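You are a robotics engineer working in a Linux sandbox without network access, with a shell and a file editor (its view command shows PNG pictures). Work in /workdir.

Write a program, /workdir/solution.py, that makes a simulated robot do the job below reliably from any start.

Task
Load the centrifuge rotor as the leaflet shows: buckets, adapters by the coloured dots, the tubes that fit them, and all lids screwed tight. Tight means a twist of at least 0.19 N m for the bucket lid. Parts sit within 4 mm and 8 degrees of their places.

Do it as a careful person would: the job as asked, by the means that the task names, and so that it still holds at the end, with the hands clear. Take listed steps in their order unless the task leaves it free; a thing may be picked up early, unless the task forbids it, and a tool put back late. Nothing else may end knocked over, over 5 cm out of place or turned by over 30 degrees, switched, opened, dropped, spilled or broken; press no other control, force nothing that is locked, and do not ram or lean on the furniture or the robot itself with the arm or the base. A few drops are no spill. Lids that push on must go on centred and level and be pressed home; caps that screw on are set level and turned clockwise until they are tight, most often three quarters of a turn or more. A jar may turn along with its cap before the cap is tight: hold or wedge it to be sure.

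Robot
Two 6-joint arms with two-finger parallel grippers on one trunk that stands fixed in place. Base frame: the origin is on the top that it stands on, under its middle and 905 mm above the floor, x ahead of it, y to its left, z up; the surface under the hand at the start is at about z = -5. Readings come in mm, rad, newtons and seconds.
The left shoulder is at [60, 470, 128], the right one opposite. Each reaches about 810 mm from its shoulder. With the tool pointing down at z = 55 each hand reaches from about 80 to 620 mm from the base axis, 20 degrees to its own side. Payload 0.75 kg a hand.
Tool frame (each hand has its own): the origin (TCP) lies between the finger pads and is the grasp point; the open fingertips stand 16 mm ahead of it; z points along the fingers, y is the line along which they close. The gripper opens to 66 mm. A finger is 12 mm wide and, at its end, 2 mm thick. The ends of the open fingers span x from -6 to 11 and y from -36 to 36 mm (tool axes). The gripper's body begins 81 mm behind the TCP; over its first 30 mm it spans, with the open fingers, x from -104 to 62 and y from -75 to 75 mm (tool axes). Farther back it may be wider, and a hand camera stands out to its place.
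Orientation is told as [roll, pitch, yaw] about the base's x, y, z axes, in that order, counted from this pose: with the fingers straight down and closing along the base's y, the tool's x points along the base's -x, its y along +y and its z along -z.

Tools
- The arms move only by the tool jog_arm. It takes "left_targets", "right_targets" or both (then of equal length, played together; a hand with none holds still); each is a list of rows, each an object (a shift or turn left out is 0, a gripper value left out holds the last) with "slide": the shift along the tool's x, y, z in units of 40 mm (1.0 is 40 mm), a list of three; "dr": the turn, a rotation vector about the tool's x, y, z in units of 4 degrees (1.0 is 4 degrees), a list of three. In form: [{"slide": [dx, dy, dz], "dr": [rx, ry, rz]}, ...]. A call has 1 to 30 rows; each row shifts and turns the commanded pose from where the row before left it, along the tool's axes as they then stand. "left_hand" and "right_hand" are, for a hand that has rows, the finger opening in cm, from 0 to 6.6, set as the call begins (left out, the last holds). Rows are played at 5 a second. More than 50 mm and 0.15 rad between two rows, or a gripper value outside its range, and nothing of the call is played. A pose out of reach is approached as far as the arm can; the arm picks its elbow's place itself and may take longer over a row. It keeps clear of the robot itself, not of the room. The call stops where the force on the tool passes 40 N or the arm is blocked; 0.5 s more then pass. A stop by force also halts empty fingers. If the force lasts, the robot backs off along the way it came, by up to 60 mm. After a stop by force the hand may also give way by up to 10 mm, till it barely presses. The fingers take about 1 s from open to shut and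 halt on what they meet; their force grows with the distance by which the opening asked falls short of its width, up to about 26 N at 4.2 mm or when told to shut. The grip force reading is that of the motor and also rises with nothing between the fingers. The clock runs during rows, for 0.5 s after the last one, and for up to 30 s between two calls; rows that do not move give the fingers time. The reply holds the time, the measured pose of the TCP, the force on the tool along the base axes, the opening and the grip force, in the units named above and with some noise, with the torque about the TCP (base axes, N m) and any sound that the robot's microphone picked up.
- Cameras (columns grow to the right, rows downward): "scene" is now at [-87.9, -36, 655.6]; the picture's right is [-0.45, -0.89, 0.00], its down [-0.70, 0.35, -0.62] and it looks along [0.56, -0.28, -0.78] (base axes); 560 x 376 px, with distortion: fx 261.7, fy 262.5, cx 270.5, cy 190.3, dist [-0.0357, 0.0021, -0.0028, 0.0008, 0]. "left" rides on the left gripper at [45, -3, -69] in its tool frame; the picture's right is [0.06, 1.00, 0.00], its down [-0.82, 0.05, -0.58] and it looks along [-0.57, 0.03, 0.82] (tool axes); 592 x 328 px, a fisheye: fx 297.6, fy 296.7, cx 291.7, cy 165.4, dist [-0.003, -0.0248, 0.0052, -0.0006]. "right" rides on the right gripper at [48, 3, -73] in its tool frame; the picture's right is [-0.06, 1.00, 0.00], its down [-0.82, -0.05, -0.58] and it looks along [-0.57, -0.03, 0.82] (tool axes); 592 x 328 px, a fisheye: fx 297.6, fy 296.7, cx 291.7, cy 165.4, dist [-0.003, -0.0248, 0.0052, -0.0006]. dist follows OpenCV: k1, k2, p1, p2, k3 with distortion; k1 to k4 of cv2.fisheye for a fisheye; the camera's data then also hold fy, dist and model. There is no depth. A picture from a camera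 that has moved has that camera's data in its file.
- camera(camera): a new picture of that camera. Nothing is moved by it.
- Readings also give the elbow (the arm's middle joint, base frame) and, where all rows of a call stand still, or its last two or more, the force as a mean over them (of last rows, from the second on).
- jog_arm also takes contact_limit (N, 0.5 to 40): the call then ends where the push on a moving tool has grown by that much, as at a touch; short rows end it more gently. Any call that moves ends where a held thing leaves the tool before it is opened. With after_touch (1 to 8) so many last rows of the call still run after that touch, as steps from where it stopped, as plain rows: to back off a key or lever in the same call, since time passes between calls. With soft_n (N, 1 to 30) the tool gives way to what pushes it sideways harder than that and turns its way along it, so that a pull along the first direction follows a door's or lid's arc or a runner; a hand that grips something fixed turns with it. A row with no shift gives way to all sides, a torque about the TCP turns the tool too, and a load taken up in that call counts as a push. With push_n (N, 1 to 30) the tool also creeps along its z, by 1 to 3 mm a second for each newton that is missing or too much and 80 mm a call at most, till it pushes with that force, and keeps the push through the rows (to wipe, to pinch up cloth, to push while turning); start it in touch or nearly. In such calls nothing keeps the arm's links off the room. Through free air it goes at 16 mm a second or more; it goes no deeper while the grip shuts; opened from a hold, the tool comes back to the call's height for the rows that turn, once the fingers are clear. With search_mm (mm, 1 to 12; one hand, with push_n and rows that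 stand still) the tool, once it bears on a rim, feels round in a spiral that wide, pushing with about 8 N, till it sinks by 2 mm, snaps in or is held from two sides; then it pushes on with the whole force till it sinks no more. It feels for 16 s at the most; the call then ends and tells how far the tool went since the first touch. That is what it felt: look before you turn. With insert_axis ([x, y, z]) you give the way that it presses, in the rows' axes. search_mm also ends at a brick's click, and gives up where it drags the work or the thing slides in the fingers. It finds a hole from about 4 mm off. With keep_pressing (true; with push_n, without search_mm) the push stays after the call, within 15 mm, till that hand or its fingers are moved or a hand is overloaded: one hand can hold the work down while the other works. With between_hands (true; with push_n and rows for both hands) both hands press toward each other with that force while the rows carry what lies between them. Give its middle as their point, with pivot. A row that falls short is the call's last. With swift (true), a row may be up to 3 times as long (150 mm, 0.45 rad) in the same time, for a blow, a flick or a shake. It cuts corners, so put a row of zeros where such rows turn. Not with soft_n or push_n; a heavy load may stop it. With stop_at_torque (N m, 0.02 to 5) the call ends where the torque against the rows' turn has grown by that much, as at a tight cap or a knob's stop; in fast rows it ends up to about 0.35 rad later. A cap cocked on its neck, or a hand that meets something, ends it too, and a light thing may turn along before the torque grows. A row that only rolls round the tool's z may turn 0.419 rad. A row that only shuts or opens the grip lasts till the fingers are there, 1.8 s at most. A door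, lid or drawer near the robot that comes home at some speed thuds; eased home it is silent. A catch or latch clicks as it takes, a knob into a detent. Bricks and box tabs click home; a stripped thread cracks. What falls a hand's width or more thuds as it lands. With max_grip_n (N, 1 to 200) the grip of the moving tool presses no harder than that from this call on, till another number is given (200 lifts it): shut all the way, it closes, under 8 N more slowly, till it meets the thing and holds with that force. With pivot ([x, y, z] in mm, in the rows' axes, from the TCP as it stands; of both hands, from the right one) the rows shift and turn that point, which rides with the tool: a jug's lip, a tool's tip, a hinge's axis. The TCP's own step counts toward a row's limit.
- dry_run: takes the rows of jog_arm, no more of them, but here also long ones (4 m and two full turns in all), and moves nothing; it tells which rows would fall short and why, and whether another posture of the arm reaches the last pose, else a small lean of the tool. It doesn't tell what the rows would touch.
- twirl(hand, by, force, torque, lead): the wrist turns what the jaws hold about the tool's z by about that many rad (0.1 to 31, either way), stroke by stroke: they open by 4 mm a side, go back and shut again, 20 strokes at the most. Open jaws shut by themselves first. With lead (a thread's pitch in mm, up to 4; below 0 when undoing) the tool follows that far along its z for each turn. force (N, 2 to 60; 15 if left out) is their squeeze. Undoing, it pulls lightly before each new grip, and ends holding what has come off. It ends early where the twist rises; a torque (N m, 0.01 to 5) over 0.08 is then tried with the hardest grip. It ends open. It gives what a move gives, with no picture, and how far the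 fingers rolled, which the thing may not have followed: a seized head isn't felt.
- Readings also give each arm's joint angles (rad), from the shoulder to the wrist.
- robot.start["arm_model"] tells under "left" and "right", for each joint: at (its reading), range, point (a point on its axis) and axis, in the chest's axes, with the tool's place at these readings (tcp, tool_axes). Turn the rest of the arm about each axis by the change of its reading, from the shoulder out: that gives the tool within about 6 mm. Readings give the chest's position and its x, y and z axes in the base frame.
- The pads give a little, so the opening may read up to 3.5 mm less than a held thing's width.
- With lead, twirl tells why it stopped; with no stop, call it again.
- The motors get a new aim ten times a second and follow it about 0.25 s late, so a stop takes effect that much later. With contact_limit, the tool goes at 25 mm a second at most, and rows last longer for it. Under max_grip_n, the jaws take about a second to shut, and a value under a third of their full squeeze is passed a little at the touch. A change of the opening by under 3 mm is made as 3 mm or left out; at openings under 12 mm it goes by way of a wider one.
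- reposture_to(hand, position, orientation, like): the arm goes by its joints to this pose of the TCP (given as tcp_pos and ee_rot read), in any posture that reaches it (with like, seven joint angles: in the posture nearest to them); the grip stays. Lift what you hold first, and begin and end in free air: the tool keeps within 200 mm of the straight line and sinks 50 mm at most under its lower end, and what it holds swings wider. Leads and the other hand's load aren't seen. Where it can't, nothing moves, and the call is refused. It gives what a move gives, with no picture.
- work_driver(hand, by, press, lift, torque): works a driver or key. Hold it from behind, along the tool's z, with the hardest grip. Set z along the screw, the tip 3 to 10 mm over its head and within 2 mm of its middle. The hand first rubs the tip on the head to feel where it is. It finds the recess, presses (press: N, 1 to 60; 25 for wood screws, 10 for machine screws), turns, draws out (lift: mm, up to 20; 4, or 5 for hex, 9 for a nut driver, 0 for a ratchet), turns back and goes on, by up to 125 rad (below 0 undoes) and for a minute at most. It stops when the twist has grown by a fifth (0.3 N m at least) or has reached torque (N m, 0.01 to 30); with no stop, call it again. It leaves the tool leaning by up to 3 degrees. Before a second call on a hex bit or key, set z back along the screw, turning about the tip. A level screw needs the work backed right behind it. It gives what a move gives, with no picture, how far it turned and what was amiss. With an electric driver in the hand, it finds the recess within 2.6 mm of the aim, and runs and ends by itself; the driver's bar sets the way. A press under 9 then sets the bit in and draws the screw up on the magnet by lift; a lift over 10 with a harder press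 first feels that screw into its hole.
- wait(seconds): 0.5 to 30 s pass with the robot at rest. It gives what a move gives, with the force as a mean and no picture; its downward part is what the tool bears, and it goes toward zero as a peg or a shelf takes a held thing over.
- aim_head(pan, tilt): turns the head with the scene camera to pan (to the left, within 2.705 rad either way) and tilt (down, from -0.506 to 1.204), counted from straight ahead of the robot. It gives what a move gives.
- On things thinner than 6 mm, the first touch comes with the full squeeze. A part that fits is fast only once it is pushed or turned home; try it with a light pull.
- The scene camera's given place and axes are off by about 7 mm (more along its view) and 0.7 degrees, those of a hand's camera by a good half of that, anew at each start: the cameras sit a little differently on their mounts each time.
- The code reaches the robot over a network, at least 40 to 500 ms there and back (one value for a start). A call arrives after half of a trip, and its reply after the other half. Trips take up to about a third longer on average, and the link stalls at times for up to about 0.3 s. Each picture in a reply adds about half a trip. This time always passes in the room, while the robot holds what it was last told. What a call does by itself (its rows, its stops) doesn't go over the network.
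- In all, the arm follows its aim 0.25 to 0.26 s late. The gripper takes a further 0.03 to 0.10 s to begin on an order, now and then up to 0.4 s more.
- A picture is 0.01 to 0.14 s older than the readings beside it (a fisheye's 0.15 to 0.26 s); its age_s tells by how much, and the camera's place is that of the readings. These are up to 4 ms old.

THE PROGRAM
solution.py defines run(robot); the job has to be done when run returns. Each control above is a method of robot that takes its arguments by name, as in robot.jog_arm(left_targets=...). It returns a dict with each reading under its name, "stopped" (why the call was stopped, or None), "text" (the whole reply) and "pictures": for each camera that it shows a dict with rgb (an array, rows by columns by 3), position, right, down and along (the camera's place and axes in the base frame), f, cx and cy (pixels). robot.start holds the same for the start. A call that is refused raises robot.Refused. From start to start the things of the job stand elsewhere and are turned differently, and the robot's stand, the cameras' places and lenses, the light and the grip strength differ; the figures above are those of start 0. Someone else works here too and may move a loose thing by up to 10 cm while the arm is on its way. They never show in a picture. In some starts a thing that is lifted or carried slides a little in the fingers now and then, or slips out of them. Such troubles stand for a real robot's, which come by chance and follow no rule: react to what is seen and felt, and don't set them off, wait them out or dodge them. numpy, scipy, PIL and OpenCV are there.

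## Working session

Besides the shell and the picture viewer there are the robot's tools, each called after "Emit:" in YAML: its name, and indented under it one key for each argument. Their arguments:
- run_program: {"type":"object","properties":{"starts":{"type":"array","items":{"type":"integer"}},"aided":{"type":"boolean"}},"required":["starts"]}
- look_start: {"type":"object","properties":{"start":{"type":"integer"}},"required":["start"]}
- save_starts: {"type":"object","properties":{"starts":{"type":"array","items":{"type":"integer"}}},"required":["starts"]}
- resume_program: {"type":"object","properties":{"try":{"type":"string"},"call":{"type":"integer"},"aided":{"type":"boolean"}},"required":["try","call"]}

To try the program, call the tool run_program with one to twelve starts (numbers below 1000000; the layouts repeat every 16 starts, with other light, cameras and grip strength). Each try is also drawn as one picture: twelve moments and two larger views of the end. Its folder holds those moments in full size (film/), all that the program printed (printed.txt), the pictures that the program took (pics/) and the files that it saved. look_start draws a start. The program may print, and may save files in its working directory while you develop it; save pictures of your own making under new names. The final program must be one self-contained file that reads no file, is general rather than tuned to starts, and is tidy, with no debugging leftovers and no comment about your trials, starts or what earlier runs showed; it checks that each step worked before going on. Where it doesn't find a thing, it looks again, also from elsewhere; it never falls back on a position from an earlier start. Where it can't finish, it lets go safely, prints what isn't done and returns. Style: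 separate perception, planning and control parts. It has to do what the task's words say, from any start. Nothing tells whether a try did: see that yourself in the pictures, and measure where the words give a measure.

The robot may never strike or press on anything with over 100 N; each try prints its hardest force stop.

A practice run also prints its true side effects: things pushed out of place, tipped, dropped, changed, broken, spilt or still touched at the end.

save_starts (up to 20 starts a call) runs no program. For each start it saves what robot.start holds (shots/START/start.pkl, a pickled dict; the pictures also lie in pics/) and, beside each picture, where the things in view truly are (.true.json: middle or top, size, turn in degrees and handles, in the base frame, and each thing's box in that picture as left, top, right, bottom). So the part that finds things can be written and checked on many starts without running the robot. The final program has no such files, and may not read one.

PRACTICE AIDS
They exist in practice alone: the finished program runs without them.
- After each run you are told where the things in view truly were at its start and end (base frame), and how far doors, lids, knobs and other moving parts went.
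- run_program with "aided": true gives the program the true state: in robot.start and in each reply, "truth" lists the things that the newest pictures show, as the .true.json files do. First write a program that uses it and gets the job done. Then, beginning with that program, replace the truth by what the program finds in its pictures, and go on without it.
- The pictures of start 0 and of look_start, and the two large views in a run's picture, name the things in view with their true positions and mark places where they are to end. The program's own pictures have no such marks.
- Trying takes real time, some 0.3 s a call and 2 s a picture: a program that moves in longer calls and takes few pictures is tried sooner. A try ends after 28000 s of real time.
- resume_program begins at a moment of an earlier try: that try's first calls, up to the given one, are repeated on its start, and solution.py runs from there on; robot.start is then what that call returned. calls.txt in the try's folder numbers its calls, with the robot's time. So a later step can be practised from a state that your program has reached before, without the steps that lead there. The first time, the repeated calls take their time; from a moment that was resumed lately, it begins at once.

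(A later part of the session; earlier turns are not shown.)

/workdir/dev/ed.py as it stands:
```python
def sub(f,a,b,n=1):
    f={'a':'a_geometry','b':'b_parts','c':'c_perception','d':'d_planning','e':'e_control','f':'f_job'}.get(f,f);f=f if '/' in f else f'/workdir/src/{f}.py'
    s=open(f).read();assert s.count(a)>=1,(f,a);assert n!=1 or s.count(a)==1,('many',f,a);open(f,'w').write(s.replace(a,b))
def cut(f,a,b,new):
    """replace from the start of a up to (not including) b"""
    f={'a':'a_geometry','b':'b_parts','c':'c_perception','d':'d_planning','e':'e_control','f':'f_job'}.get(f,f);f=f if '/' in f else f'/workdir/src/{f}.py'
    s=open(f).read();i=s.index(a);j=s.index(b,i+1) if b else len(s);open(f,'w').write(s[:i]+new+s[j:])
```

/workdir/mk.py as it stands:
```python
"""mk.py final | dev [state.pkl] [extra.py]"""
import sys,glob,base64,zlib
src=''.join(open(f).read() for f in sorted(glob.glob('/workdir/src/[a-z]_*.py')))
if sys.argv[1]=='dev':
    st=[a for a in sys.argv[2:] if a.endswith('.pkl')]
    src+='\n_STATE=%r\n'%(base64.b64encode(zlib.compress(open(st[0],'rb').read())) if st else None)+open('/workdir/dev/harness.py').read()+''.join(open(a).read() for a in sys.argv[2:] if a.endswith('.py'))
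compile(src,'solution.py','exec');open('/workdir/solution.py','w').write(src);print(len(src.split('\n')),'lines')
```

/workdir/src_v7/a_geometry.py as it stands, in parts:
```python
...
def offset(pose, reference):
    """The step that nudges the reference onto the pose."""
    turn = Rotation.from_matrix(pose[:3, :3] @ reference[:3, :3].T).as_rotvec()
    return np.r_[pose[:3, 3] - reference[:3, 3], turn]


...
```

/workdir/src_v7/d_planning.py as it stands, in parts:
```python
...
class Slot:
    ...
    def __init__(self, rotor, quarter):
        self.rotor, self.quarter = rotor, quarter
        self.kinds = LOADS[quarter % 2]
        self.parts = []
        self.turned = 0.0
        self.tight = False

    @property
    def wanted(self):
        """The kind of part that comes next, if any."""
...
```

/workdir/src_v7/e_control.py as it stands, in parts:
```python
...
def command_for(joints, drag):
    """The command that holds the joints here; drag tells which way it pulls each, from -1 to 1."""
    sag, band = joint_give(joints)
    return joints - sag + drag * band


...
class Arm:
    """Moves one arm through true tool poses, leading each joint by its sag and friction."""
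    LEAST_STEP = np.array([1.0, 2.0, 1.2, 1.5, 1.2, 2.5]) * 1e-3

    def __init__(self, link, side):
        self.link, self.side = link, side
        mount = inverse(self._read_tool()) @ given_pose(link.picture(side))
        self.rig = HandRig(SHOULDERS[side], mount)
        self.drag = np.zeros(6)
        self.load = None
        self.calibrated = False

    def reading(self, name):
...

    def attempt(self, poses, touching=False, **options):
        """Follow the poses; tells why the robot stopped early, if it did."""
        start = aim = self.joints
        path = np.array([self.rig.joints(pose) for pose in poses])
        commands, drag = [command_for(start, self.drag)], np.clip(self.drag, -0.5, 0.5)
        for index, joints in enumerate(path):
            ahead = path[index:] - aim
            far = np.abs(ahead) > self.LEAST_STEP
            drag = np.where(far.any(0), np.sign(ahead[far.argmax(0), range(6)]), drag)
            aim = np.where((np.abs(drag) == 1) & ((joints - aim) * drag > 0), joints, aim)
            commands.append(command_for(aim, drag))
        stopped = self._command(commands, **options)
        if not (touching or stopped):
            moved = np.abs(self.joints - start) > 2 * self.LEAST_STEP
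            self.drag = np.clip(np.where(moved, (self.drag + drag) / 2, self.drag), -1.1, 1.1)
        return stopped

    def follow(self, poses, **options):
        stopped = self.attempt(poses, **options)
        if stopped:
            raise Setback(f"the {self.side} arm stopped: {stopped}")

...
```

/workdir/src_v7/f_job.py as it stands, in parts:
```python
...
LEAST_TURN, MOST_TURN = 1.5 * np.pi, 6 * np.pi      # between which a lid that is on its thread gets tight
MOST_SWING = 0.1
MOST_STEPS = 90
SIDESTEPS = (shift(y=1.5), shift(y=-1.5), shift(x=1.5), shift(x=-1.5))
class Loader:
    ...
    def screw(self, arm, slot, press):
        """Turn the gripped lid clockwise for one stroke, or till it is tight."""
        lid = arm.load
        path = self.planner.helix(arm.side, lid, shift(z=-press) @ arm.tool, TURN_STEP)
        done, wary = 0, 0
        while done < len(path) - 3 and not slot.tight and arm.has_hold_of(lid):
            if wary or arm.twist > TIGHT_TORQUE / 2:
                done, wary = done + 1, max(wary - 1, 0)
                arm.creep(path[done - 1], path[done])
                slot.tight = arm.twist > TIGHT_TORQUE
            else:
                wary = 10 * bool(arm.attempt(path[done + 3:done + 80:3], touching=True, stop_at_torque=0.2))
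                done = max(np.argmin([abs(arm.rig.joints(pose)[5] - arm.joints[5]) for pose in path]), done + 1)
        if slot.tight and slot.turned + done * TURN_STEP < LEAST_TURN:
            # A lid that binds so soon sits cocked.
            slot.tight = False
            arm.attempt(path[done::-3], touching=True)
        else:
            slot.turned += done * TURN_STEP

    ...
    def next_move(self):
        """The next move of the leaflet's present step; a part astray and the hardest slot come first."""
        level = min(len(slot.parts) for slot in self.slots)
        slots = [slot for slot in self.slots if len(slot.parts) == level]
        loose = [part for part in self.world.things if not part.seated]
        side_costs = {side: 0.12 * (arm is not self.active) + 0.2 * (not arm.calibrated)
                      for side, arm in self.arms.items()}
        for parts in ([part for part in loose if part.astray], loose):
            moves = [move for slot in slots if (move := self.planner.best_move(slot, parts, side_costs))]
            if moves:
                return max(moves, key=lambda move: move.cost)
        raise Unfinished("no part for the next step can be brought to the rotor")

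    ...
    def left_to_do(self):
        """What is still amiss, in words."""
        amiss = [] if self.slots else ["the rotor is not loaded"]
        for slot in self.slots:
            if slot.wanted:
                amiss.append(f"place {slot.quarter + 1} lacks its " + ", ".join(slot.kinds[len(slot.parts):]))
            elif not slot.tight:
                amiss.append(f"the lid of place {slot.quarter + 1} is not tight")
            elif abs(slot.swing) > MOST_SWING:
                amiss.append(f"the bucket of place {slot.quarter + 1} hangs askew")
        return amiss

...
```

```bash
cd /workdir && grep -n "def \|^class " src/c_perception.py && sed -n '/def reconsider/,/def search/p' src/c_perception.py && cat dev/harness.py
```

```text
6:class Lens:
9:    def __init__(self, picture):
15:    def project(self, points):
33:def sample(image, pixels):
41:def ramp(value, low, high):
45:def likeness(rgb, colour):
65:def step_strength(step, outside, inside, cues):
78:class Outline:
87:class Fit:
94:    def support(self):
98:class View:
101:    def __init__(self, picture, rig, reading, opening=None):
118:    def _blank_fingers(self, opening):
127:    def blank(self, balls):
135:    def outline(self, thing, seen_at, others=(), edges=None):
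153:    def contrast(self, pixels, normals, cues, blur):
162:    def align(self, outlines, origin, covariance):
181:    def nearest_edges(self, outline, reach):
201:    def evidence(self, outline, seen_at, reach):
216:    def fit(self, thing, seen_at, covariance, others, reaches=(6, 4, 2.5, 2)):
228:    def wide_fit(self, thing, seen_at, covariance, others, pivot=0.0):
235:    def best_fit(self, thing, guesses, covariance, others):
243:    def silhouette_scores(self, kind, camera, feet, axis):
256:        def look(sizes):
268:    def pin_turn(self, bucket, seen_at, others):
270:        def score(turn):
285:class HeadRig:
290:    def __init__(self):
294:    def camera(self, reading, change=0.0):
298:class HandRig:
304:    def __init__(self, shoulder, given_mount):
309:    def mount(self, change=0.0):
312:    def tool(self, joints, change=0.0):
317:    def camera(self, joints, change=0.0):
320:    def body(self, joints):
327:    def joints(self, tool):
332:    def reaches(self, tool, spare=0.0):
338:class Thing:
341:    def __init__(self, kind, pose=None, indices=None):
352:    def lost(self):
355:    def lose(self):
359:    def top(self):
363:    def middle(self):
367:class World:
371:    def __init__(self, rigs):
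377:    def _allot(self, doubt):
383:    def _forget(self, indices, covariance):
387:    def of_kind(self, kind):
390:    def add(self, kind, pose):
395:    def widen(self, things, doubt, frame=None):
403:    def loosen(self, thing, doubt, frame=None):
408:    def loosen_resting(self, thing, distance):
416:    def _in_camera(self, view, change=None):
425:    def _camera_slope(view, change):
432:    def _in_front(thing, seen_at):
434:        def cone(body):
444:    def _outlines(self, view, seen_at, things):
449:    def _first_guess(self, view, sought):
471:    def _weigh(self, view, evidence, seen_at, change):
487:    def observe(self, view, sought=()):
516:    def _count_misses(self, view, seen_at, matches):
523:    def reconsider(self, view, things, motions):
536:    def move(things, motion):
540:    def aim_pins(self, view, bucket):
546:    def _fit_resting(view, part, guesses, others):
551:        def level_fit(poses):
566:    def _candidates(self, view, kind, spots, attitudes):
572:        def vacant(points):
597:    def search(self, view, kind, spots, ways=(STANDING,)):
607:    def _read_dots(view, camera, pose):
    def reconsider(self, view, things, motions):
        """Move the things by one of the motions if the last then fits the picture clearly better; tells if so."""
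        thing, camera, seen_at = things[-1], view.rig.camera(view.reading), self._in_camera(view)
        others = self._in_front(thing, {t: pose for t, pose in seen_at.items() if t not in things[:-1]})
        others = [] if thing.held else others
        freedom = np.diag(np.repeat([2, 0.02], 3) ** 2)
        best = view.best_fit(thing, [inverse(camera) @ motion @ thing.pose for motion in motions], freedom, others)
        better = best.support > max(view.fit(thing, seen_at[thing], freedom, others).support, 0) + 10
        if better:
            self.move(things, camera @ best.seen_at @ inverse(thing.pose))
        return better

    @staticmethod
    def move(things, motion):
        for thing in things:
            thing.pose = motion @ thing.pose

    def aim_pins(self, view, bucket):
        """Turn the bucket about its axis to where the picture shows its pins."""
        seen_at = self._in_camera(view)
        bucket.pose = bucket.pose @ spin(view.pin_turn(bucket, seen_at[bucket], self._in_front(bucket, seen_at)))

    @staticmethod
    def _fit_resting(view, part, guesses, others):
        """The best fit of a part that rests about as in one of the guesses, and its pose by that fit."""
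        camera = view.rig.camera(view.reading)
        freedom = step_map(camera[:3, :3].T, np.zeros(3)) * [5, 5, 2, 0.01, 0.01, 0.1]

        def level_fit(poses):
            best = view.best_fit(part, inverse(camera) @ poses, freedom @ freedom.T, others)
            return best, rested(part.kind, camera @ best.seen_at)

        fit, pose = level_fit(guesses)
        if abs(pose[2, 2]) < 0.7:
            fit, pose = level_fit(look_alikes(part.kind, pose))
        if view.lens.fisheye and 0.25 < fit.match < 0.55:
            # From close by, it shows when a part is propped up on something, such as the tray's rim.
            propped = view.wide_fit(part, fit.seen_at, np.diag(np.repeat([3.5, 0.13], 3) ** 2), others,
                                    np.mean(part.shape.coloured))
            if propped.match > 0.62:
                return propped, camera @ propped.seen_at
        return fit, pose

    def _candidates(self, view, kind, spots, attitudes):
        """Scores and poses of what looks like a part of this kind, resting in one of these attitudes."""
        shape, camera = SHAPES[kind], view.rig.camera(view.reading)
        known = [thing for thing in self.things if not (thing.lost or thing.seated and kind == "rotor")]
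        others = [(other.kind, inverse(camera) @ other.pose) for other in known]

        def vacant(points):
            for other in known:
                points = points[norm(points[:, :2] - other.middle[:2]) > other.shape.radius + shape.radius - 10]
            return points

        spots = vacant(np.c_[spots, np.zeros(len(spots))])
        if not len(spots):
            return
        rests = [rested(kind, attitude @ shift(z=-np.mean(shape.coloured))) for attitude in attitudes]
        scores = np.array([view.silhouette_scores(kind, camera, spots + rest[:3, 3], rest[:3, 2]) for rest in rests])
        for _ in range(16):
            colour = scores.max()
            if colour < 0.08:
                return
            near = norm(spots - spots[scores.max(0).argmax()]) < 1.2 * shape.radius + 5
            guesses = [shift(*spot) @ rest for rest, row in zip(rests, scores[:, near])
                       for spot in spots[near][np.argsort(-row)[:max(60 // len(rests), 4)]]]
            if kind == "rotor":
                *guesses, colour = self._read_dots(view, camera, guesses[0])
            fit, pose = self._fit_resting(view, Thing(kind), guesses, others)
            if (fit.count > 40 and fit.match > (0.55 if kind == "lid" else max(0.42, 0.95 - colour))
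                    and len(vacant(apply(pose, [UP * shape.height / 2])))):
                yield fit.match + colour / 2, pose
            scores[:, near] = 0

    def search(self, view, kind, spots, ways=(STANDING,)):


# ---------------- development harness (not part of the final program)
import pickle as _pk, sys as _sys, types as _ty, time as _tm, base64 as _b64, zlib as _zl, os as _os, functools as _ft, traceback as _tb
np.set_printoptions(precision=1,suppress=True,linewidth=220)
_m=_ty.ModuleType('sol');_sys.modules['sol']=_m
for _k,_v in list(globals().items()):
    if isinstance(_v,type) and _v.__module__==Shape.__module__ and _k!='Shape': _v.__module__='sol';setattr(_m,_k,_v)
Shape.__module__='sol';_m.Shape=Shape
_NAME={'bucket':'rotor bucket','lid':'bucket lid','blue adapter':'tube adapter','yellow adapter':'tube adapter','wide tube':'wide culture tube','slim tube':'slim culture tube'}
class _D: calls=0;depth=0;L=None;nv=0;truth={};log=[];t0=_tm.time()
_LOG=open('trace.txt','w',buffering=1)
def _p(*a):
    print('%4d'%_D.calls,'  '*_D.depth,*a,file=_LOG)
    if a[0] in('SOUND','SETBACK'): print(_D.calls,*[str(x)[:60] for x in a[1:]])
def _true(t):
    T=[x for x in _D.L.link.readings.get('truth',[]) if x['name']==_NAME.get(t.kind)]
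    if not T: return ''
    x=min(T,key=lambda x:norm(t.middle-x['centre']))
    return 'est-true %s tilt %.1f/%s yaw %.0f'%(t.middle-x['centre'],np.degrees(slant(t.pose)),x['tilt'],(np.degrees(bearing(t.pose[:,0]))-x['yaw']+90)%180-90 if t.kind=='bucket' else x['yaw'])
_call=Link.call
def _c(self,name,**k):
    r=_call(self,name,**k);_D.calls+=1
    _D.log.append((_D.calls,name,k,{a:b for a,b in r.items() if a!='pictures'}))
    if r.get('stopped'): _p('STOPPED',r['stopped'][11:18],r['stopped'].split(':')[1][:50] if ':' in r['stopped'] else r['stopped'])
    if 'left the tool' in str(r.get('stopped')) and 'truth' in r and _D.L.active.load:
        t=_D.L.active.load;_p('SOUND','DROP',t.kind,'from',t.middle,'hand x',_D.L.active.tool[:2,0])
    for l in r['text'].split('\n'):
        if 'sound' in l or 'heard' in l: _p('SOUND',l)
    return r
Link.call=_c
Link.__getstate__=lambda s:dict(readings={k:v for k,v in s.readings.items() if k!='pictures'})
_vi=View.__init__
def _v(self,picture,rig,reading,opening=None): _vi(self,picture,rig,reading,opening);self.args=(picture,rig,reading,opening)
View.__init__=_v
_ob=World.observe
def _o(self,view,sought=()):
    _D.nv+=1;_os.makedirs('obs',exist_ok=True);_pk.dump((self,view.args,list(sought),_D.L.link.readings.get('truth')),open('obs/%03d.pkl'%_D.nv,'wb'))
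    b={t:t.pose for t in sought};m=_ob(self,view,sought)
    _p('obs %d'%_D.nv,' '.join('%s%s %.2f'%(t.kind[:2],'*'*(t in sought),x) for t,x in m.items()),'sag',view.rig.values[18:21])
    for t in sought: d=offset(t.pose,b[t]);_p('   ',t.kind,'moved',d[:3],np.degrees(d[3:]),'at',t.pose[:3,3],_true(t))
    return m
World.observe=_o
_rc=World.reconsider
def _r(self,view,things,motions):
    b=things[-1].pose;r=_rc(self,view,things,motions)
    if b is not things[-1].pose: d=offset(things[-1].pose,b);_p('NOTE','reconsidered',things[-1].kind,d[:3],np.degrees(d[3:]))
    return r
World.reconsider=_r
_se=World.search
def _s(self,view,kind,spots,*attitudes):
    _D.nv+=1;_os.makedirs('obs',exist_ok=True);_pk.dump((self,view.args,[],_D.L.link.readings.get('truth')),open('obs/%03d.pkl'%_D.nv,'wb'))
    P=_se(self,view,kind,spots,*attitudes);_p('obs %d search'%_D.nv,kind,spots.mean(0),*['%s ax %s'%(apply(p,UP*SHAPES[kind].height/2),p[:3,2]) for p in P[:4]]);return P
World.search=_s
_at=Arm.attempt
def _a(self,poses,**k):
    r=_at(self,poses,**k);e=offset(self.tool,poses[-1]);_D.log.append((_D.calls,'ctl',self.side,[self.rig.joints(p) for p in poses],self.joints,self.drag))
    _p('go',self.side[0],len(poses),self.tool[:3,3],'err',e[:3],np.degrees(e[3:]),'q6 %.0f'%np.degrees(self.joints[5]),'F',self.reading('wrist_force'),'Tz %.2f w %.1f'%(self.twist,self.opening),*(('foot %.1f'%self.load.pose[2,3],_true(self.load)) if self.load else ()));return r
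Arm.attempt=_a
_cr=Arm.creep
def _k(self,a,b):
    _cr(self,a,b);e=offset(self.tool,b)
    _p('go',self.side[0],1,self.tool[:3,3],'err',e[:3],np.degrees(e[3:]),'q6 %.0f'%np.degrees(self.joints[5]),'F',self.reading('wrist_force'),'Tz %.2f w %.1f'%(self.twist,self.opening),'foot %.1f'%self.load.pose[2,3],_true(self.load))
Arm.creep=_k
def _trace(name):
    f=getattr(Loader,name)
    def g(self,*a,**k):
        _D.L=self;mv=[x for x in a if isinstance(x,Move)]
        if name=='advance':
            _os.makedirs('state',exist_ok=True);_pk.dump((self,_D.calls),open('state/%04d.pkl'%_D.calls,'wb'))
        _p('>',name,*(['%s %s tilt %.0f cost %.2f slot %s'%(m.side,m.part.kind,np.degrees(m.tilt),m.cost,m.slot.quarter if m.slot else (m.spot[:2,3].round().tolist()+[round(float(m.spot[2,2]))])) for m in mv] if name=='take' else []),*([x.kind for x in a if isinstance(x,Thing)]),*(['t=%.0f wall %.0f'%(self.link.readings['time'],_tm.time()-_D.t0)] if name=='advance' else []));_D.depth+=1
        try:
            r=f(self,*a,**k)
            if name=='screw': _p('turned %.0f'%np.degrees(a[1].turned),a[1].tight)
            if name=='inspect_slot':
                for t in a[1].parts: _p('slot',t.kind,(inverse(a[1].frame)@t.pose)[:3,3],_true(t))
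            return r
        except (Setback,Unfinished) as e:
            if not hasattr(e,'told'): e.told=1;_p('SETBACK',e)
            raise
        finally: _D.depth-=1
    setattr(Loader,name,g)
for _n in 'prepare survey calibrate advance take insert set_down screw tighten line_up inspect_slot recover find_again find_in_slot find_on_bench find_rotor straighten withdraw'.split():
    if hasattr(Loader,_n): _trace(_n)
_run=run
def run(robot):
    if _STATE:
        def init(self,robot):
            L,_D.calls=_pk.loads(_zl.decompress(_b64.b64decode(_STATE)));self.__dict__.update(L.__dict__);self.link.robot=robot;_D.L=self
        Loader.__init__=init;Loader.prepare=lambda s:None
    try: _run(robot)
    except Exception: print(_tb.format_exc())
    finally: _pk.dump(_D.log,open('log.pkl','wb'));print('calls',_D.calls,'wall',round(_tm.time()-_D.t0))
```

```bash
cd /workdir && sed -n '135,160p;266,283p;416,448p' src/c_perception.py && grep -n "PIN\|pin" src/b_parts.py && python3 dev/show.py 024_start85:148 024_start85:149 024_start85:152 s=1.3
```

```text
    def outline(self, thing, seen_at, others=(), edges=None):
        """The visible edges of a thing; others are (kind, pose) pairs, all in the camera's frame."""
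        eye = inverse(seen_at)[:3, 3]
        edges = edges_of(thing.kind, eye) if edges is None else edges
        hidden = hidden_by(thing.kind, edges[:, :3], eye, -0.3) & (edges[:, 9] != COLOUR_CUES["broth"])
        edges = moved_edges(seen_at, edges[(edges[:, 2] >= thing.sunk) & ~hidden])
        if len(edges):
            edges = edges[sample(self.usable, self.lens.project(edges[:, :3])) > 0]
        for other, pose in others if len(edges) else ():
            back = inverse(pose)
            edges = edges[~hidden_by(other, apply(back, edges[:, :3]), back[:3, 3], 1.0)]
        points = edges[:, :3]
        pixels = self.lens.project(points)
        normals = unit((self.lens.project(points + 0.1 * edges[:, 3:6]) - pixels)[:, ::-1] * [-1, 1])
        inward = self.lens.project(points + 0.1 * edges[:, 6:9]) - pixels
        normals *= np.where((inward * normals).sum(1) < 0, -1, 1)[:, None]
        return Outline(points, pixels, normals, edges[:, 9])

    def contrast(self, pixels, normals, cues, blur):
        """How well the picture bears out edges at these pixels, from 0 to 1 for each."""
        if blur not in self.blurred:
            self.blurred[blur] = cv2.GaussianBlur(self.image, (0, 0), blur)
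        outer, inner = (sample(self.blurred[blur], pixels + way * blur * normals) for way in (-1.5, 1.5))
        noise = np.sqrt(2 * (outer + inner).mean(-1) + 1)
        strength = np.maximum(step_strength(inner - outer, outer, inner, cues), 0) / noise
        return strength / (strength + 1.5) * sample(self.usable, pixels)
        return (step * usable).mean(1) * np.sqrt(likeness(core, colour).mean(1))

    def pin_turn(self, bucket, seen_at, others):
        """The turn of a bucket about its axis that puts its pins where the picture shows them."""
        def score(turn):
            pose = seen_at @ spin(turn)
            pins = self.outline(bucket, pose, others, pin_edges(inverse(pose)[:3, 3]))
            if len(pins.cues) < 3:
                return 0
            distance, weight = self.nearest_edges(pins, 2.5)
            # A pin glints on its inside and has plain ground about it.
            mm = self.lens.focal[0] / norm(pins.points).mean()
            across = pins.pixels + np.multiply.outer([1.7 * mm, 0, -2.5, -2.5 - 1.5 * mm], pins.normals)
            texture = [1.5, 3, -2.25, -2.25] @ self.contrast(across, pins.normals, pins.cues, 0.6)
            return np.sum(weight * np.exp(-distance ** 2 / 2) + texture - 0.25)

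        return max(np.radians(np.arange(-90, 90)), key=lambda turn: score(turn) - min(10 * abs(turn), 1.5))

    def _in_camera(self, view, change=None):
        """The things' poses in the camera's frame, as they would be after this change of the estimate."""
        change = np.zeros(len(self.covariance)) if change is None else change
        back = inverse(view.rig.camera(view.reading, change[view.rig.indices]))
        riding = inverse(view.rig.camera(view.reading))
        return {thing: (riding if thing.held else back) @ nudged(thing.pose, change[thing.indices])
                for thing in self.things if not thing.lost}

    @staticmethod
    def _camera_slope(view, change):
        """The camera's pose, and its derivative by the rig's values."""
        camera = view.rig.camera(view.reading, change)
        return camera, np.stack([offset(view.rig.camera(view.reading, change + 1e-5 * axis), camera) / 1e-5
                                 for axis in np.eye(len(change))], 1)

    @staticmethod
    def _in_front(thing, seen_at):
        """The other things that may hide some of this one."""
        def cone(body):
            middle = apply(seen_at[body], UP * body.shape.height / 2)
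            size = np.hypot(body.shape.radius + 10, body.shape.height / 2)
            return unit(middle), np.arcsin(min(size / norm(middle), 1))

        axis, width = cone(thing)
        cones = {other: cone(other) for other in seen_at if other is not thing}
        return [(other.kind, seen_at[other]) for other, (towards, wide) in cones.items()
                if towards @ axis > np.cos(width + wide)]

    def _outlines(self, view, seen_at, things):
        outlines = {thing: view.outline(thing, seen_at[thing], self._in_front(thing, seen_at))
                    for thing in things if thing in seen_at}
        return {thing: outline for thing, outline in outlines.items() if len(outline.cues) >= 20}

58:PIN_HEIGHT, PIN_RADIUS, PIN_END = 45.7, 3.5, 35.6
67:WAYS_TO_REST = (STANDING, [make_pose(DOWN)], [spin(angle) @ LYING for angle in np.radians(np.arange(0, 360, 10))])
86:    return [centre @ spin(turn) @ inverse(centre) @ pose for turn in np.radians(np.arange(0, 360, 2))]
116:def pin_edges(eye):
117:    """The edges of the two pins that a bucket hangs by."""
120:        pin = make_pose(rot_x(sign * np.pi / 2), UP * PIN_HEIGHT)
121:        sides = wall_edges(28, PIN_END - 1, PIN_RADIUS, ANY, apply(inverse(pin), eye), 5)
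122:        edges.append(moved_edges(pin, np.vstack([sides, ring_edges(PIN_END, PIN_RADIUS, ANY, 8)])))
132:    return np.vstack([moved_edges(spin(k * np.pi / 2), np.vstack(quarter)) for k in range(4)])
157:        edges.append(pin_edges(eye))
024_start85:148 {'lid': 0.53}
024_start85:149 {'lid': 0.78}
024_start85:152 {'lid': 0.64}
```

View /tmp/o.png

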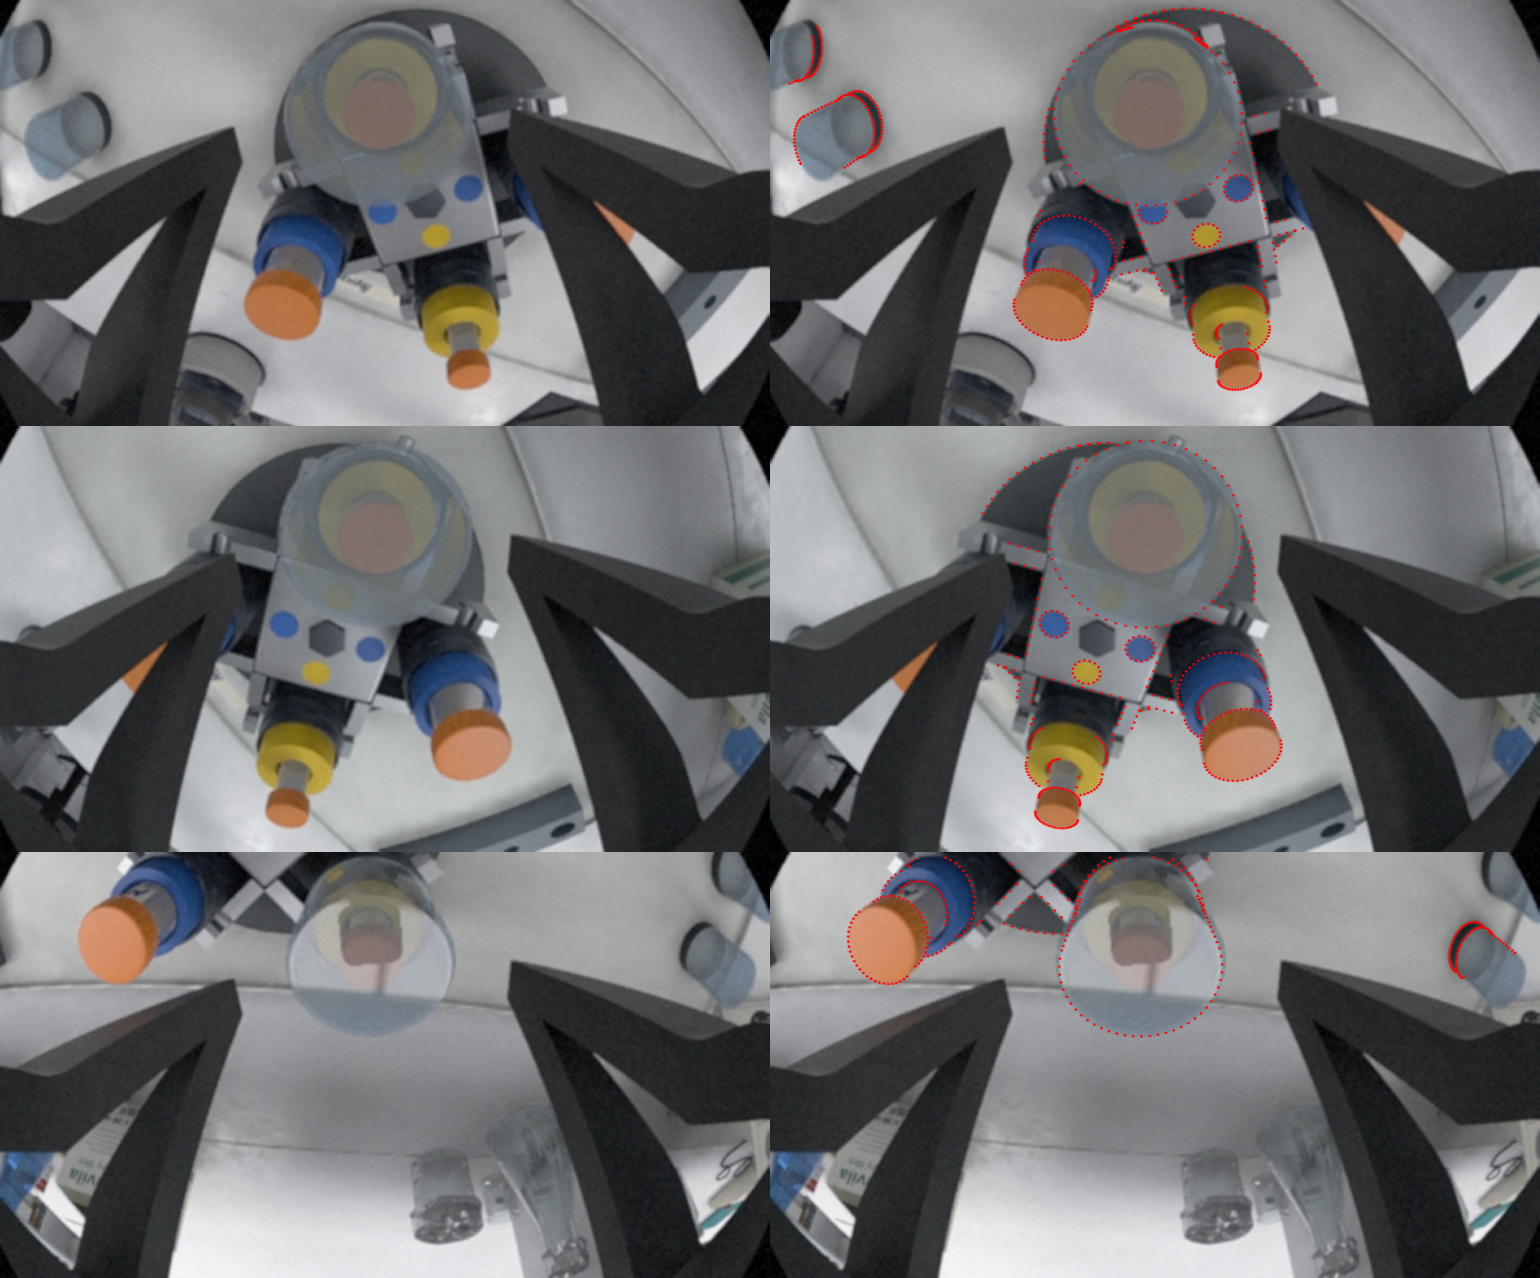

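```bash
cd /workdir && cat > /tmp/e.py <<'E'
exec(open('/workdir/dev/ed.py').read())
sub('e','''    LEAST_STEP = np.array([1.0, 2.0, 1.2, 1.5, 1.2, 2.5]) * 1e-3
''','''    LEAST_STEP = np.array([1.0, 2.0, 1.2, 1.5, 1.2, 2.5]) * 1e-3
    BEARING_DOWN = np.array([-1, 1.25, -1, -1, -1, -1])     # the least drag on each joint
''')
sub('e','def attempt(self, poses, touching=False, **options):','def attempt(self, poses, touching=False, least_drag=-1, **options):')
sub('e','commands.append(command_for(aim, drag))','commands.append(command_for(aim, np.maximum(drag, least_drag)))')
sub('e','''    def follow(self, poses, **options):
''','''    def bear_along(self, poses, **options):
        """Attempt the poses with the shoulder bearing down throughout, so that the load is never lifted."""
        return self.attempt(poses, touching=True, least_drag=self.BEARING_DOWN, **options)

    def follow(self, poses, **options):
''')
sub('f','arm.attempt(path[done + 3:done + 80:3], touching=True, stop_at_torque=0.2)','arm.bear_along(path[done + 3:done + 80:3], stop_at_torque=0.2)')
sub('f','''for pose in path]), done + 1)
''','''for pose in path]), done + 1)
            slot.lifted |= offset(arm.tool, path[done])[2] > press + FORK_HOLD
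''')
sub('f','arm.attempt(path[done::-3], touching=True)','arm.bear_along(path[done::-3])')
sub('f','''MOST_SWING = 0.1
''','''FORK_HOLD = 9.5         # how far a bucket may be lifted before its pins can leave the fork
MOST_SWING = 0.1
''')
sub('f','''            elif abs(slot.swing) > MOST_SWING:
''','''            elif slot.lifted:
                amiss.append(f"the bucket of place {slot.quarter + 1} was lifted and may have left its fork")
            elif abs(slot.swing) > MOST_SWING:
''')
sub('f','"no part for the next step can be brought to the rotor"','"no move is left that would bring the job on"')
sub('d','''        self.tight = False

''','''        self.tight = False
        self.lifted = False

''')
E
python3 /tmp/e.py && python3 mk.py dev && cat dev/mockall.sh && timeout 550 dev/mockall.sh 2>&1 | tail -12
```

```text
2245 lines
#!/bin/bash
cd /workdir; export OMP_NUM_THREADS=1 OPENBLAS_NUM_THREADS=1
echo ${@:-0 1 2 3 4 5 6 7 8 10 11 12 13 14 15} | tr ' ' '\n' | xargs -P2 -I{} sh -c 'python3 dev/mock.py {} 2>&1 | grep -v "STOPPED torque" > /tmp/m{}.txt; (tail -6 /tmp/m{}.txt | grep -v -E "^calls|all four|left the tool|arm stopped"; grep "> take" /tmp/mock{}/trace.txt | sed -E "s/.*take (.)[a-z]+ (..)[a-z ]+ tilt (-?[0-9]+) cost [0-9.]+ slot (.|\[.*([01])\])$/\1:\2\3>\4/; s/\[.*([01])\]/T\1/" | tr "\n" " "; echo) > /tmp/mm{}.txt; cat /tmp/mm{}.txt'
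start 8 robot s 1054 cpu 25 in rotor 16 turns [9.27, 9.27, 9.27, 9.27]
r:bu20>3 l:bu0>T1 r:bu15>2 l:bu10>0 l:bu0>1 r:bl10>0 r:ye0>1 r:ye0>3 r:bl0>2 r:wi15>0 r:sl5>1 r:wi0>2 r:sl0>3 r:li10>0 l:li0>T1 l:li5>1 r:li10>3 l:li10>T1 r:li10>2 
start 11 robot s 909 cpu 19 in rotor 16 turns [9.27, 9.27, 9.27, 9.27]
r:bu0>2 r:bu0>0 r:bu0>1 r:bu10>3 r:bl0>0 r:bl0>2 r:ye0>3 r:ye0>1 r:wi0>0 r:wi0>2 r:sl0>3 r:sl0>1 r:li0>3 r:li0>0 r:li10>1 l:li0>T1 r:li0>2 
start 12 robot s 903 cpu 21 in rotor 16 turns [9.27, 9.27, 9.27, 9.27]
r:bu0>2 r:bu0>0 r:bu0>1 r:bu15>3 r:bl0>2 r:ye0>1 r:ye0>3 r:bl0>0 r:wi0>2 r:wi0>0 r:sl0>1 r:sl0>3 r:li0>2 r:li0>1 r:li10>0 l:li0>T1 r:li0>3 
start 13 robot s 867 cpu 18 in rotor 16 turns [9.27, 9.27, 9.27, 9.27]
r:bu0>2 r:bu0>0 r:bu0>1 r:bu0>3 r:ye0>1 r:ye0>3 r:bl0>0 r:bl0>2 r:wi0>0 r:wi0>2 r:sl0>1 r:sl0>3 r:li0>3 r:li0>0 r:li0>1 r:li0>2 
start 14 robot s 950 cpu 25 in rotor 16 turns [9.27, 9.27, 9.27, 9.27]
r:bu0>2 r:bu0>1 r:bu0>0 r:bu15>3 r:ye0>1 r:bl0>2 r:bl0>0 r:ye0>3 r:wi0>2 r:wi0>0 r:sl0>1 r:sl0>3 r:li0>3 r:li0>0 l:li0>T1 r:li0>2 l:li0>T1 r:li0>1 
start 15 robot s 943 cpu 26 in rotor 16 turns [9.27, 9.27, 9.27, 9.27]
r:bu0>2 r:bu0>0 r:bu0>1 r:bu15>3 r:ye0>3 r:bl0>2 r:bl0>0 r:ye0>1 r:sl0>3 r:sl0>1 r:wi0>2 r:wi0>0 r:li0>1 r:li0>2 l:li0>T1 r:li0>3 l:li0>T1 r:li0>0 
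```

```bash
cd /workdir && grep -L "in rotor 16" /tmp/mm*.txt; ls runs/024_start85/state | tr '\n' ' '; echo "Slot.lifted=False" > dev/x_lifted.py; python3 mk.py dev runs/024_start85/state/0432.pkl dev/x_lifted.py
```

```text
/tmp/mm0_bul.txt
/tmp/mm0_bul_bll_sll_liu.txt
/tmp/mm10_bul4_blu4_wil4_liu4.txt
/tmp/mm10_bul5_yel6_wil7_liu8.txt
/tmp/mm13_liu5_lil6_liu7.txt
/tmp/mm1_bul1_yel1_wil1_lil1.txt
/tmp/mm3_buu.txt
/tmp/mm3_buu_yeu_wil_lil.txt
/tmp/mm4_wil1_sll2_wil3.txt
/tmp/mm6_bul2_blu2_sll2_liu2.txt
/tmp/mm7_buu8_bul9.txt
0052.pkl 0070.pkl 0099.pkl 0138.pkl 0156.pkl 0180.pkl 0205.pkl 0228.pkl 0249.pkl 0274.pkl 0295.pkl 0324.pkl 0345.pkl 0370.pkl 0396.pkl 0420.pkl 0432.pkl 0445.pkl 0458.pkl 0477.pkl 0500.pkl 0516.pkl 0550.pkl 0566.pkl 0585.pkl 0613.pkl 2246 lines
```

Emit:
resume_program:
  try: "024_start85"
  call: 432
  aided: true

```text
start 85: the program ran to its end; ended at 1458 s after 208 calls; force stops 0; side effects: none; picture: runs/025_start85/film.png
truly, at the start (base frame, mm): rotor bucket middle [317.0, 118.0, 42.0], turned 4.0 degrees; tube adapter middle [282.0, -221.0, 48.0], turned -86.0 degrees; wide culture tube middle [262.0, -393.0, 64.0], turned -86.0 degrees; rotor bucket middle [309.0, 217.0, 42.0], turned 4.0 degrees; tube adapter middle [372.0, -214.0, 48.0], turned -86.0 degrees; slim culture tube middle [324.0, -388.0, 64.0], turned -86.0 degrees; rotor bucket middle [407.0, 125.0, 42.0], turned 4.0 degrees; tube adapter middle [378.0, -294.0, 48.0], turned -86.0 degrees; wide culture tube middle [448.0, -379.0, 64.0], turned -86.0 degrees; rotor bucket middle [399.0, 224.0, 42.0], turned 4.0 degrees; tube adapter middle [288.0, -301.0, 48.0], turned -86.0 degrees; slim culture tube middle [386.0, -383.0, 64.0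], turned -86.0 degrees; bucket lid middle [227.0, 111.0, 34.0], turned -86.0 degrees; bucket lid middle [220.0, 206.0, 34.0], turned -86.0 degrees; bucket lid middle [258.0, 304.0, 34.0], turned -86.0 degrees; bucket lid middle [348.0, 311.0, 34.0], turned -86.0 degrees
truly, at the end (base frame, mm): rotor bucket middle [374.0, 1.0, 54.0], turned 48.0 degrees; tube adapter middle [383.0, -94.0, 64.0], turned -82.0 degrees; wide culture tube middle [384.0, -95.0, 82.0], turned -52.0 degrees; rotor bucket middle [287.0, -103.0, 54.0], turned -132.0 degrees; tube adapter middle [374.0, 2.0, 64.0], turned -83.0 degrees; slim culture tube middle [288.0, -103.0, 82.0], turned -38.0 degrees; rotor bucket middle [279.0, -7.0, 54.0], turned 138.0 degrees; tube adapter middle [278.0, -7.0, 64.0], turned -53.0 degrees; wide culture tube middle [279.0, -7.0, 82.0], turned -40.0 degrees; rotor bucket middle [383.0, -95.0, 54.0], turned -41.0 degrees; tube adapter middle [287.0, -103.0, 64.0], turned -52.0 degrees; slim culture tube middle [374.0, 1.0, 82.0], turned -53.0 degrees; bucket lid middle [374.0, 1.0, 115.0], turned 122.0 degrees; bucket lid middle [279.0, -7.0, 115.0], turned 150.0 degrees; bucket lid middle [383.0, -95.0, 115.0], turned -73.0 degrees; bucket lid middle [287.0, -103.0, 115.0], turned -91.0 degrees
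The rotor is loaded and all four lids are tight.
calls 640 wall 1577
```

```bash
cd /workdir && awk '/> screw/{p=1} p{print} /turned/{getline; print; p=0}' runs/025_start85/trace.txt | cut -c1-200; cat dev/twists.py
```

```text
 439      > screw
 439        turned 301 False
 441      go r 6 [373.    1.2 176.6] err [-0.9 -0.   5.1] [0.1 0.2 0.1] q6 -156 F [ 3.7  7.3 -1.8] Tz 0.00 w 66.0
 448      > screw
 449        go r 26 [371.4   0.7 126.1] err [-0.8  1.2  0.8] [-0.2 -0.   0.5] q6 46 F [ 9.  14.9 14.8] Tz 0.06 w 55.2 foot 82.3 est-true [-2.1 -0.3 -3.1] tilt 0.6/0 yaw -114
 450        go r 18 [371.8   0.5 125.6] err [-0.1  1.6  1. ] [-0.   0.1  0.4] q6 123 F [ -9.8 -16.2   0.5] Tz 0.07 w 55.2 foot 81.8 est-true [-2.3  1.  -2.6] tilt 0.7/0 yaw 168
 450        turned 490 False
 452      go r 6 [370.5   3.3 172.7] err [-0.5  1.   4.5] [ 0.5 -0.5  0.2] q6 124 F [14.9 23.2  5.6] Tz 0.03 w 66.0
 460      > screw
 461        STOPPED row 12   the torque grew by the amount asked; the commande
 461        go r 26 [371.5   0.5 126.8] err [-0.6  1.6  0.9] [-0.2  0.1 69.4] q6 -15 F [-1.4 -1.9  1.6] Tz -0.17 w 55.2 foot 81.0 est-true [-3.1 -1.5 -3.4] tilt 1.1/0 yaw 127
 462        go r 1 [371.5   0.5 126.8] err [-0.1  0.8  0.4] [-0.2  0.   1.8] q6 -15 F [-1.8 -3.2  0.6] Tz 0.07 w 55.2 foot 81.0 est-true [-3.1 -1.5 -3.4] tilt 1.1/0 yaw 127
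 463        go r 1 [371.5   0.5 126.8] err [-0.1  0.9  0.4] [-0.1  0.1  1.5] q6 -13 F [-2.1 -3.   0.5] Tz 0.05 w 55.2 foot 81.0 est-true [-3.2 -1.5 -3.4] tilt 1.1/0 yaw 125
 464        go r 1 [371.4   0.5 126.8] err [-0.2  0.9  0.4] [-0.1  0.1  2.6] q6 -13 F [4.2 4.4 4.7] Tz 0.35 w 55.2 foot 81.0 est-true [-2.3 -1.5 -3.4] tilt 1.1/0 yaw 125
 465        go r 1 [371.3   0.6 126.8] err [-0.3  1.   0.4] [-0.2  0.1  2.7] q6 -12 F [-3.2 -5.7  0.3] Tz 0.36 w 55.2 foot 81.0 est-true [-2.4 -1.4 -3.4] tilt 1.2/0 yaw 124
 466        go r 1 [371.2   0.3 127. ] err [-0.4  0.7  0.6] [-0.2  0.1  2.7] q6 -10 F [-13.1 -21.6  -5.3] Tz 0.37 w 55.2 foot 81.2 est-true [-2.5 -1.7 -3.2] tilt 1.1/0 yaw 122
 466        turned 540 True
 468      go r 6 [369.   -1.7 186.3] err [-1.3  0.2 14.1] [ 1.5 -0.9  2. ] q6 -11 F [-11.4 -18.   -8.6] Tz -0.05 w 66.0
 506      > screw
 507        go l 26 [276.8  -6.7 137.5] err [-0.  -0.2  2.4] [-0.2 -0.1  0.3] q6 59 F [-9.6 17.4 -0.2] Tz 0.04 w 55.8 foot 84.4 est-true [-2.2 -0.3 -3. ] tilt 0.3/0 yaw -146
 508        go l 26 [277.3  -7.  136.5] err [-0.1  0.3  2.4] [-0.1 -0.3  0.2] q6 169 F [-7.7 17.5 -0.6] Tz 0.01 w 55.8 foot 83.4 est-true [-2.1  0.2 -3. ] tilt 0.2/0 yaw 102
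 508        turned 223 False
 510      go l 6 [278.6  -8.7 180.9] err [-0.9  1.6  5.3] [-0.4 -0.3  0.2] q6 170 F [-11.1  24.1 -10.5] Tz -0.05 w 66.0
 518      > screw
 519        go l 26 [276.2  -7.5 133.8] err [-2.2  0.1  0.9] [-0.1  0.1  0.2] q6 -49 F [-0.4  1.1 11.5] Tz 0.09 w 55.2 foot 82.1 est-true [-3.1  1.7 -4.3] tilt 0.7/1 yaw -8
 520        go l 26 [276.1  -7.9 133.3] err [-1.5 -0.   1.3] [0.1 0.4 0.1] q6 63 F [-2.   0.7 10.8] Tz 0.09 w 55.2 foot 81.6 est-true [-1.7  1.3 -3.8] tilt 0.8/1 yaw -120
 521        STOPPED row 22   the torque grew by the amount asked; the commande
 521        go l 25 [277.4  -7.6 131.9] err [-0.3 -0.5  0.7] [ 0.2  0.2 19.6] q6 151 F [0.5 2.5 0.1] Tz -0.03 w 55.2 foot 80.2 est-true [-1.5  0.1 -4.2] tilt 1.0/1 yaw 153
 522        go l 1 [277.7  -7.4 131.9] err [ 0.1 -0.2  0.6] [ 0.2  0.2 -0.1] q6 152 F [-4.4  7.8 -0.5] Tz 0.04 w 55.2 foot 80.1 est-true [-1.3 -0.6 -4.3] tilt 1.0/1 yaw 151
 523        go l 1 [277.7  -7.3 131.8] err [ 0.1 -0.1  0.5] [0.2 0.2 1.2] q6 152 F [  7.4 -18.8  11.5] Tz 0.32 w 55.2 foot 80.0 est-true [-1.3 -0.6 -4.4] tilt 1.0/1 yaw 151
 524        go l 1 [277.5  -7.4 131.8] err [-0.1 -0.2  0.5] [0.2 0.2 1.3] q6 153 F [  6.5 -16.9   9.1] Tz 0.43 w 55.2 foot 80.0 est-true [-1.4 -0.7 -4.4] tilt 0.9/1 yaw 150
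 524        turned 539 True
 526      go l 6 [278.4  -7.2 190. ] err [-0.3  0.1 13. ] [-1.3 -0.7  1.2] q6 153 F [-10.8  25.  -10.1] Tz 0.05 w 66.0
 549      > screw
 550        go r 26 [ 286.8 -102.9  137.5] err [ 0.2 -0.3  2.4] [-0.1 -0.1  0.5] q6 31 F [ 2.1  4.9 16. ] Tz 0.11 w 54.9 foot 85.6 est-true [-3.1 -0.9 -2.8] tilt 0.5/1 yaw -27
 551        go r 26 [ 284.  -104.3  135.7] err [-0.6  1.2  1.5] [0.3 0.  0.6] q6 144 F [-0.5 -1.4  5. ] Tz 0.02 w 54.9 foot 83.8 est-true [-2.1  1.9 -2.6] tilt 0.5/0 yaw -139
 552        go r 5 [ 284.  -104.4  135.6] err [0.2 1.1 1.5] [0.4 0.  0.4] q6 166 F [-4.7 -8.3  1.1] Tz 0.08 w 54.9 foot 83.7 est-true [-1.3  1.8 -2.7] tilt 0.6/0 yaw -161
 552        turned 245 False
 554      go r 6 [ 282.  -104.2  184.2] err [-0.2  0.7  6.6] [ 1.2 -0.2  0.7] q6 166 F [ 3.6  5.4 -2.3] Tz 0.03 w 66.0
 562      > screw
 563        go r 26 [ 285.9 -104.1  136.1] err [ 0.9 -0.3  1. ] [0.1 0.3 0. ] q6 -54 F [-1.3 -4.3 11. ] Tz 0.05 w 55.5 foot 82.4 est-true [-1.8 -0.9 -3. ] tilt 1.1/1 yaw 87
 564        go r 26 [ 283.8 -103.4  135.4] err [ 0.3 -0.4  1.2] [-0.4  0.4  0.3] q6 59 F [ -5.5 -10.6  -0.3] Tz 0.08 w 55.5 foot 81.7 est-true [-3.  -0.4 -3.7] tilt 0.4/1 yaw -24
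 565        STOPPED row 17   the torque grew by the amount asked; the commande
 565        go r 25 [ 283.8 -101.9  134.6] err [-1.  -0.   1.3] [-0.2  0.5 40.9] q6 126 F [-0.2 -1.  -1.7] Tz -0.03 w 55.5 foot 81.0 est-true [-2.7  0.8 -3.4] tilt 1.0/0 yaw -91
 566        go r 1 [ 283.8 -102.   134.6] err [-0.3 -0.1  1. ] [-0.4  0.2  0.2] q6 127 F [ 0.1 -1.  -2.2] Tz 0.10 w 55.5 foot 81.0 est-true [-2.6  0.7 -3.4] tilt 1.1/0 yaw -92
 567        go r 1 [ 283.9 -102.   134.6] err [-0.2 -0.1  1. ] [-0.3  0.3  1.3] q6 127 F [ 0.7  0.8 -0.9] Tz 0.42 w 55.5 foot 81.0 est-true [-2.6  0.7 -3.4] tilt 1.0/0 yaw -92
 567        turned 537 True
 569      go r 6 [ 283.5 -102.   189.9] err [ 0.2 -1.1 10.1] [ 1.3 -0.8  1.5] q6 126 F [ 0.6  1.3 -7. ] Tz 0.01 w 65.4
 617      > screw
 618        go r 26 [382.1 -94.3 138. ] err [-0.5  1.4  2.7] [0.1 0.  0.2] q6 23 F [ 4.8  7.7 17.6] Tz 0.09 w 55.2 foot 85.6 est-true [-3.1 -0.6 -2.8] tilt 0.2/2 yaw -11
 619        go r 26 [381.1 -94.4 135.9] err [-0.1  2.6  1.6] [0.3 0.  0.2] q6 134 F [ 4.8  7.9 16.6] Tz 0.04 w 55.2 foot 83.5 est-true [-1.8  0.9 -3.9] tilt 0.6/1 yaw -122
 620        go r 8 [381.4 -94.7 135.4] err [0.7 1.9 1.4] [0.3 0.  0.5] q6 169 F [ 7.   8.4 15.2] Tz 0.03 w 55.2 foot 83.0 est-true [-0.8  0.3 -3.4] tilt 0.7/1 yaw -156
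 620        turned 258 False
 622      go r 6 [382.2 -97.8 183.3] err [ 2.3 -0.5  7.6] [ 0.7 -0.5 -0. ] q6 169 F [ 0.4  2.  -5.7] Tz -0.02 w 66.0
 630      > screw
 631        go r 26 [381.1 -95.9 135.5] err [-0.4 -2.3  0.7] [-0.4  0.   0.3] q6 -49 F [-5.7 -6.9  7.1] Tz 0.08 w 55.2 foot 82.8 est-true [-1.7 -1.8 -2.6] tilt 1.0/0 yaw 93
 632        go r 26 [380.4 -94.  134.5] err [-1.3 -0.2  0.7] [-0.3 -0.1  0.4] q6 63 F [-10.8 -14.6   0.1] Tz 0.05 w 55.2 foot 81.9 est-true [-3.4 -0.4 -3.5] tilt 1.6/1 yaw -19
 633        STOPPED row 14   the torque grew by the amount asked; the commande
 633        go r 25 [381.5 -93.5 134.5] err [0.  0.4 1.5] [-0.2  0.4 54.3] q6 116 F [3.9 6.1 4.4] Tz -0.03 w 55.2 foot 81.8 est-true [-2.7  1.1 -2.6] tilt 1.8/1 yaw -72
 634        go r 1 [381.3 -93.4 134.4] err [-0.3  0.5  1. ] [-0.3  0.3  0.7] q6 117 F [6.4 8.5 5.5] Tz 0.10 w 55.2 foot 81.7 est-true [-3.   1.2 -2.7] tilt 1.7/1 yaw -73
 635        go r 1 [381.3 -93.4 134.4] err [-0.3  0.5  1. ] [-0.3  0.3  1.7] q6 117 F [2.4 2.2 2.1] Tz 0.37 w 55.2 foot 81.7 est-true [-3.   1.2 -2.7] tilt 1.7/1 yaw -73
 635        turned 537 True
 637      go r 6 [382.5 -92.4 183.3] err [ 0.6 -0.5  4. ] [ 0.5 -0.5  1.2] q6 117 F [-6.9 -9.9 -6.5] Tz -0.01 w 66.0
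import re,sys,glob,numpy as np
for f in sorted(glob.glob(f'/workdir/runs/{sys.argv[1]}_start*/trace.txt')):
    L=open(f).read().split('\n');out=[];T=[]
    for l in L:
        if '> screw' in l: T=[]
        m=re.search(r'Tz (-?[\d.]+)',l)
        if m: T.append(float(m[1]))
        m=re.search(r'turned (\d+) True',l)
        if m: out.append('%s:%.2f..%.2f'%(m[1],min(T),T[-1]))
    print(f.split('/')[3],*out,'| sounds',sum('SOUND' in l for l in L),'maxF %.0f'%max(np.linalg.norm(np.array(m[1].split(),float)) for l in L if (m:=re.search(r' F \[([^\]]*)\]',l))))
```

```bash
cd /workdir && sed -n '325,336p' src/c_perception.py && for f in runs/01[6-9]*/trace.txt runs/02*/trace.txt; do n=$(grep -A1 "> screw" $f | grep -c turned); a=$(grep -c "> advance" $f); [ $n -gt 0 ] && echo $f zero strokes $n advances $a; done; for f in runs/02[34]*/trace.txt; do echo -n "$(grep -c '> advance' $f) "; done
```

```text
        return np.vstack(np.linspace(knots[:-1], knots[1:], 8))

    def joints(self, tool):
        """The joint readings at which the tool truly has this pose."""
        base = nudged(shift(*self.shoulder), self.values[6:12])
        return backward(inverse(base) @ nudged(tool, -self.values[self.SAG])) - self.values[:6]

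    def reaches(self, tool, spare=0.0):
        """Whether the arm gets to this pose with so much of its joints' ranges to spare."""
        joints = self.joints(tool)
        return bool(np.all(joints > JOINT_MIN + spare) and np.all(joints < JOINT_MAX - spare / 3))

runs/019_start53/trace.txt zero strokes 1 advances 34
runs/023_start69/trace.txt zero strokes 1 advances 28
runs/024_start117/trace.txt zero strokes 3 advances 31
runs/025_start85/trace.txt zero strokes 1 advances 11
24 25 24 28 24 28 25 23 23 27 22 24 22 26 27 31 20 21 22 21 26 25 25 25 
```

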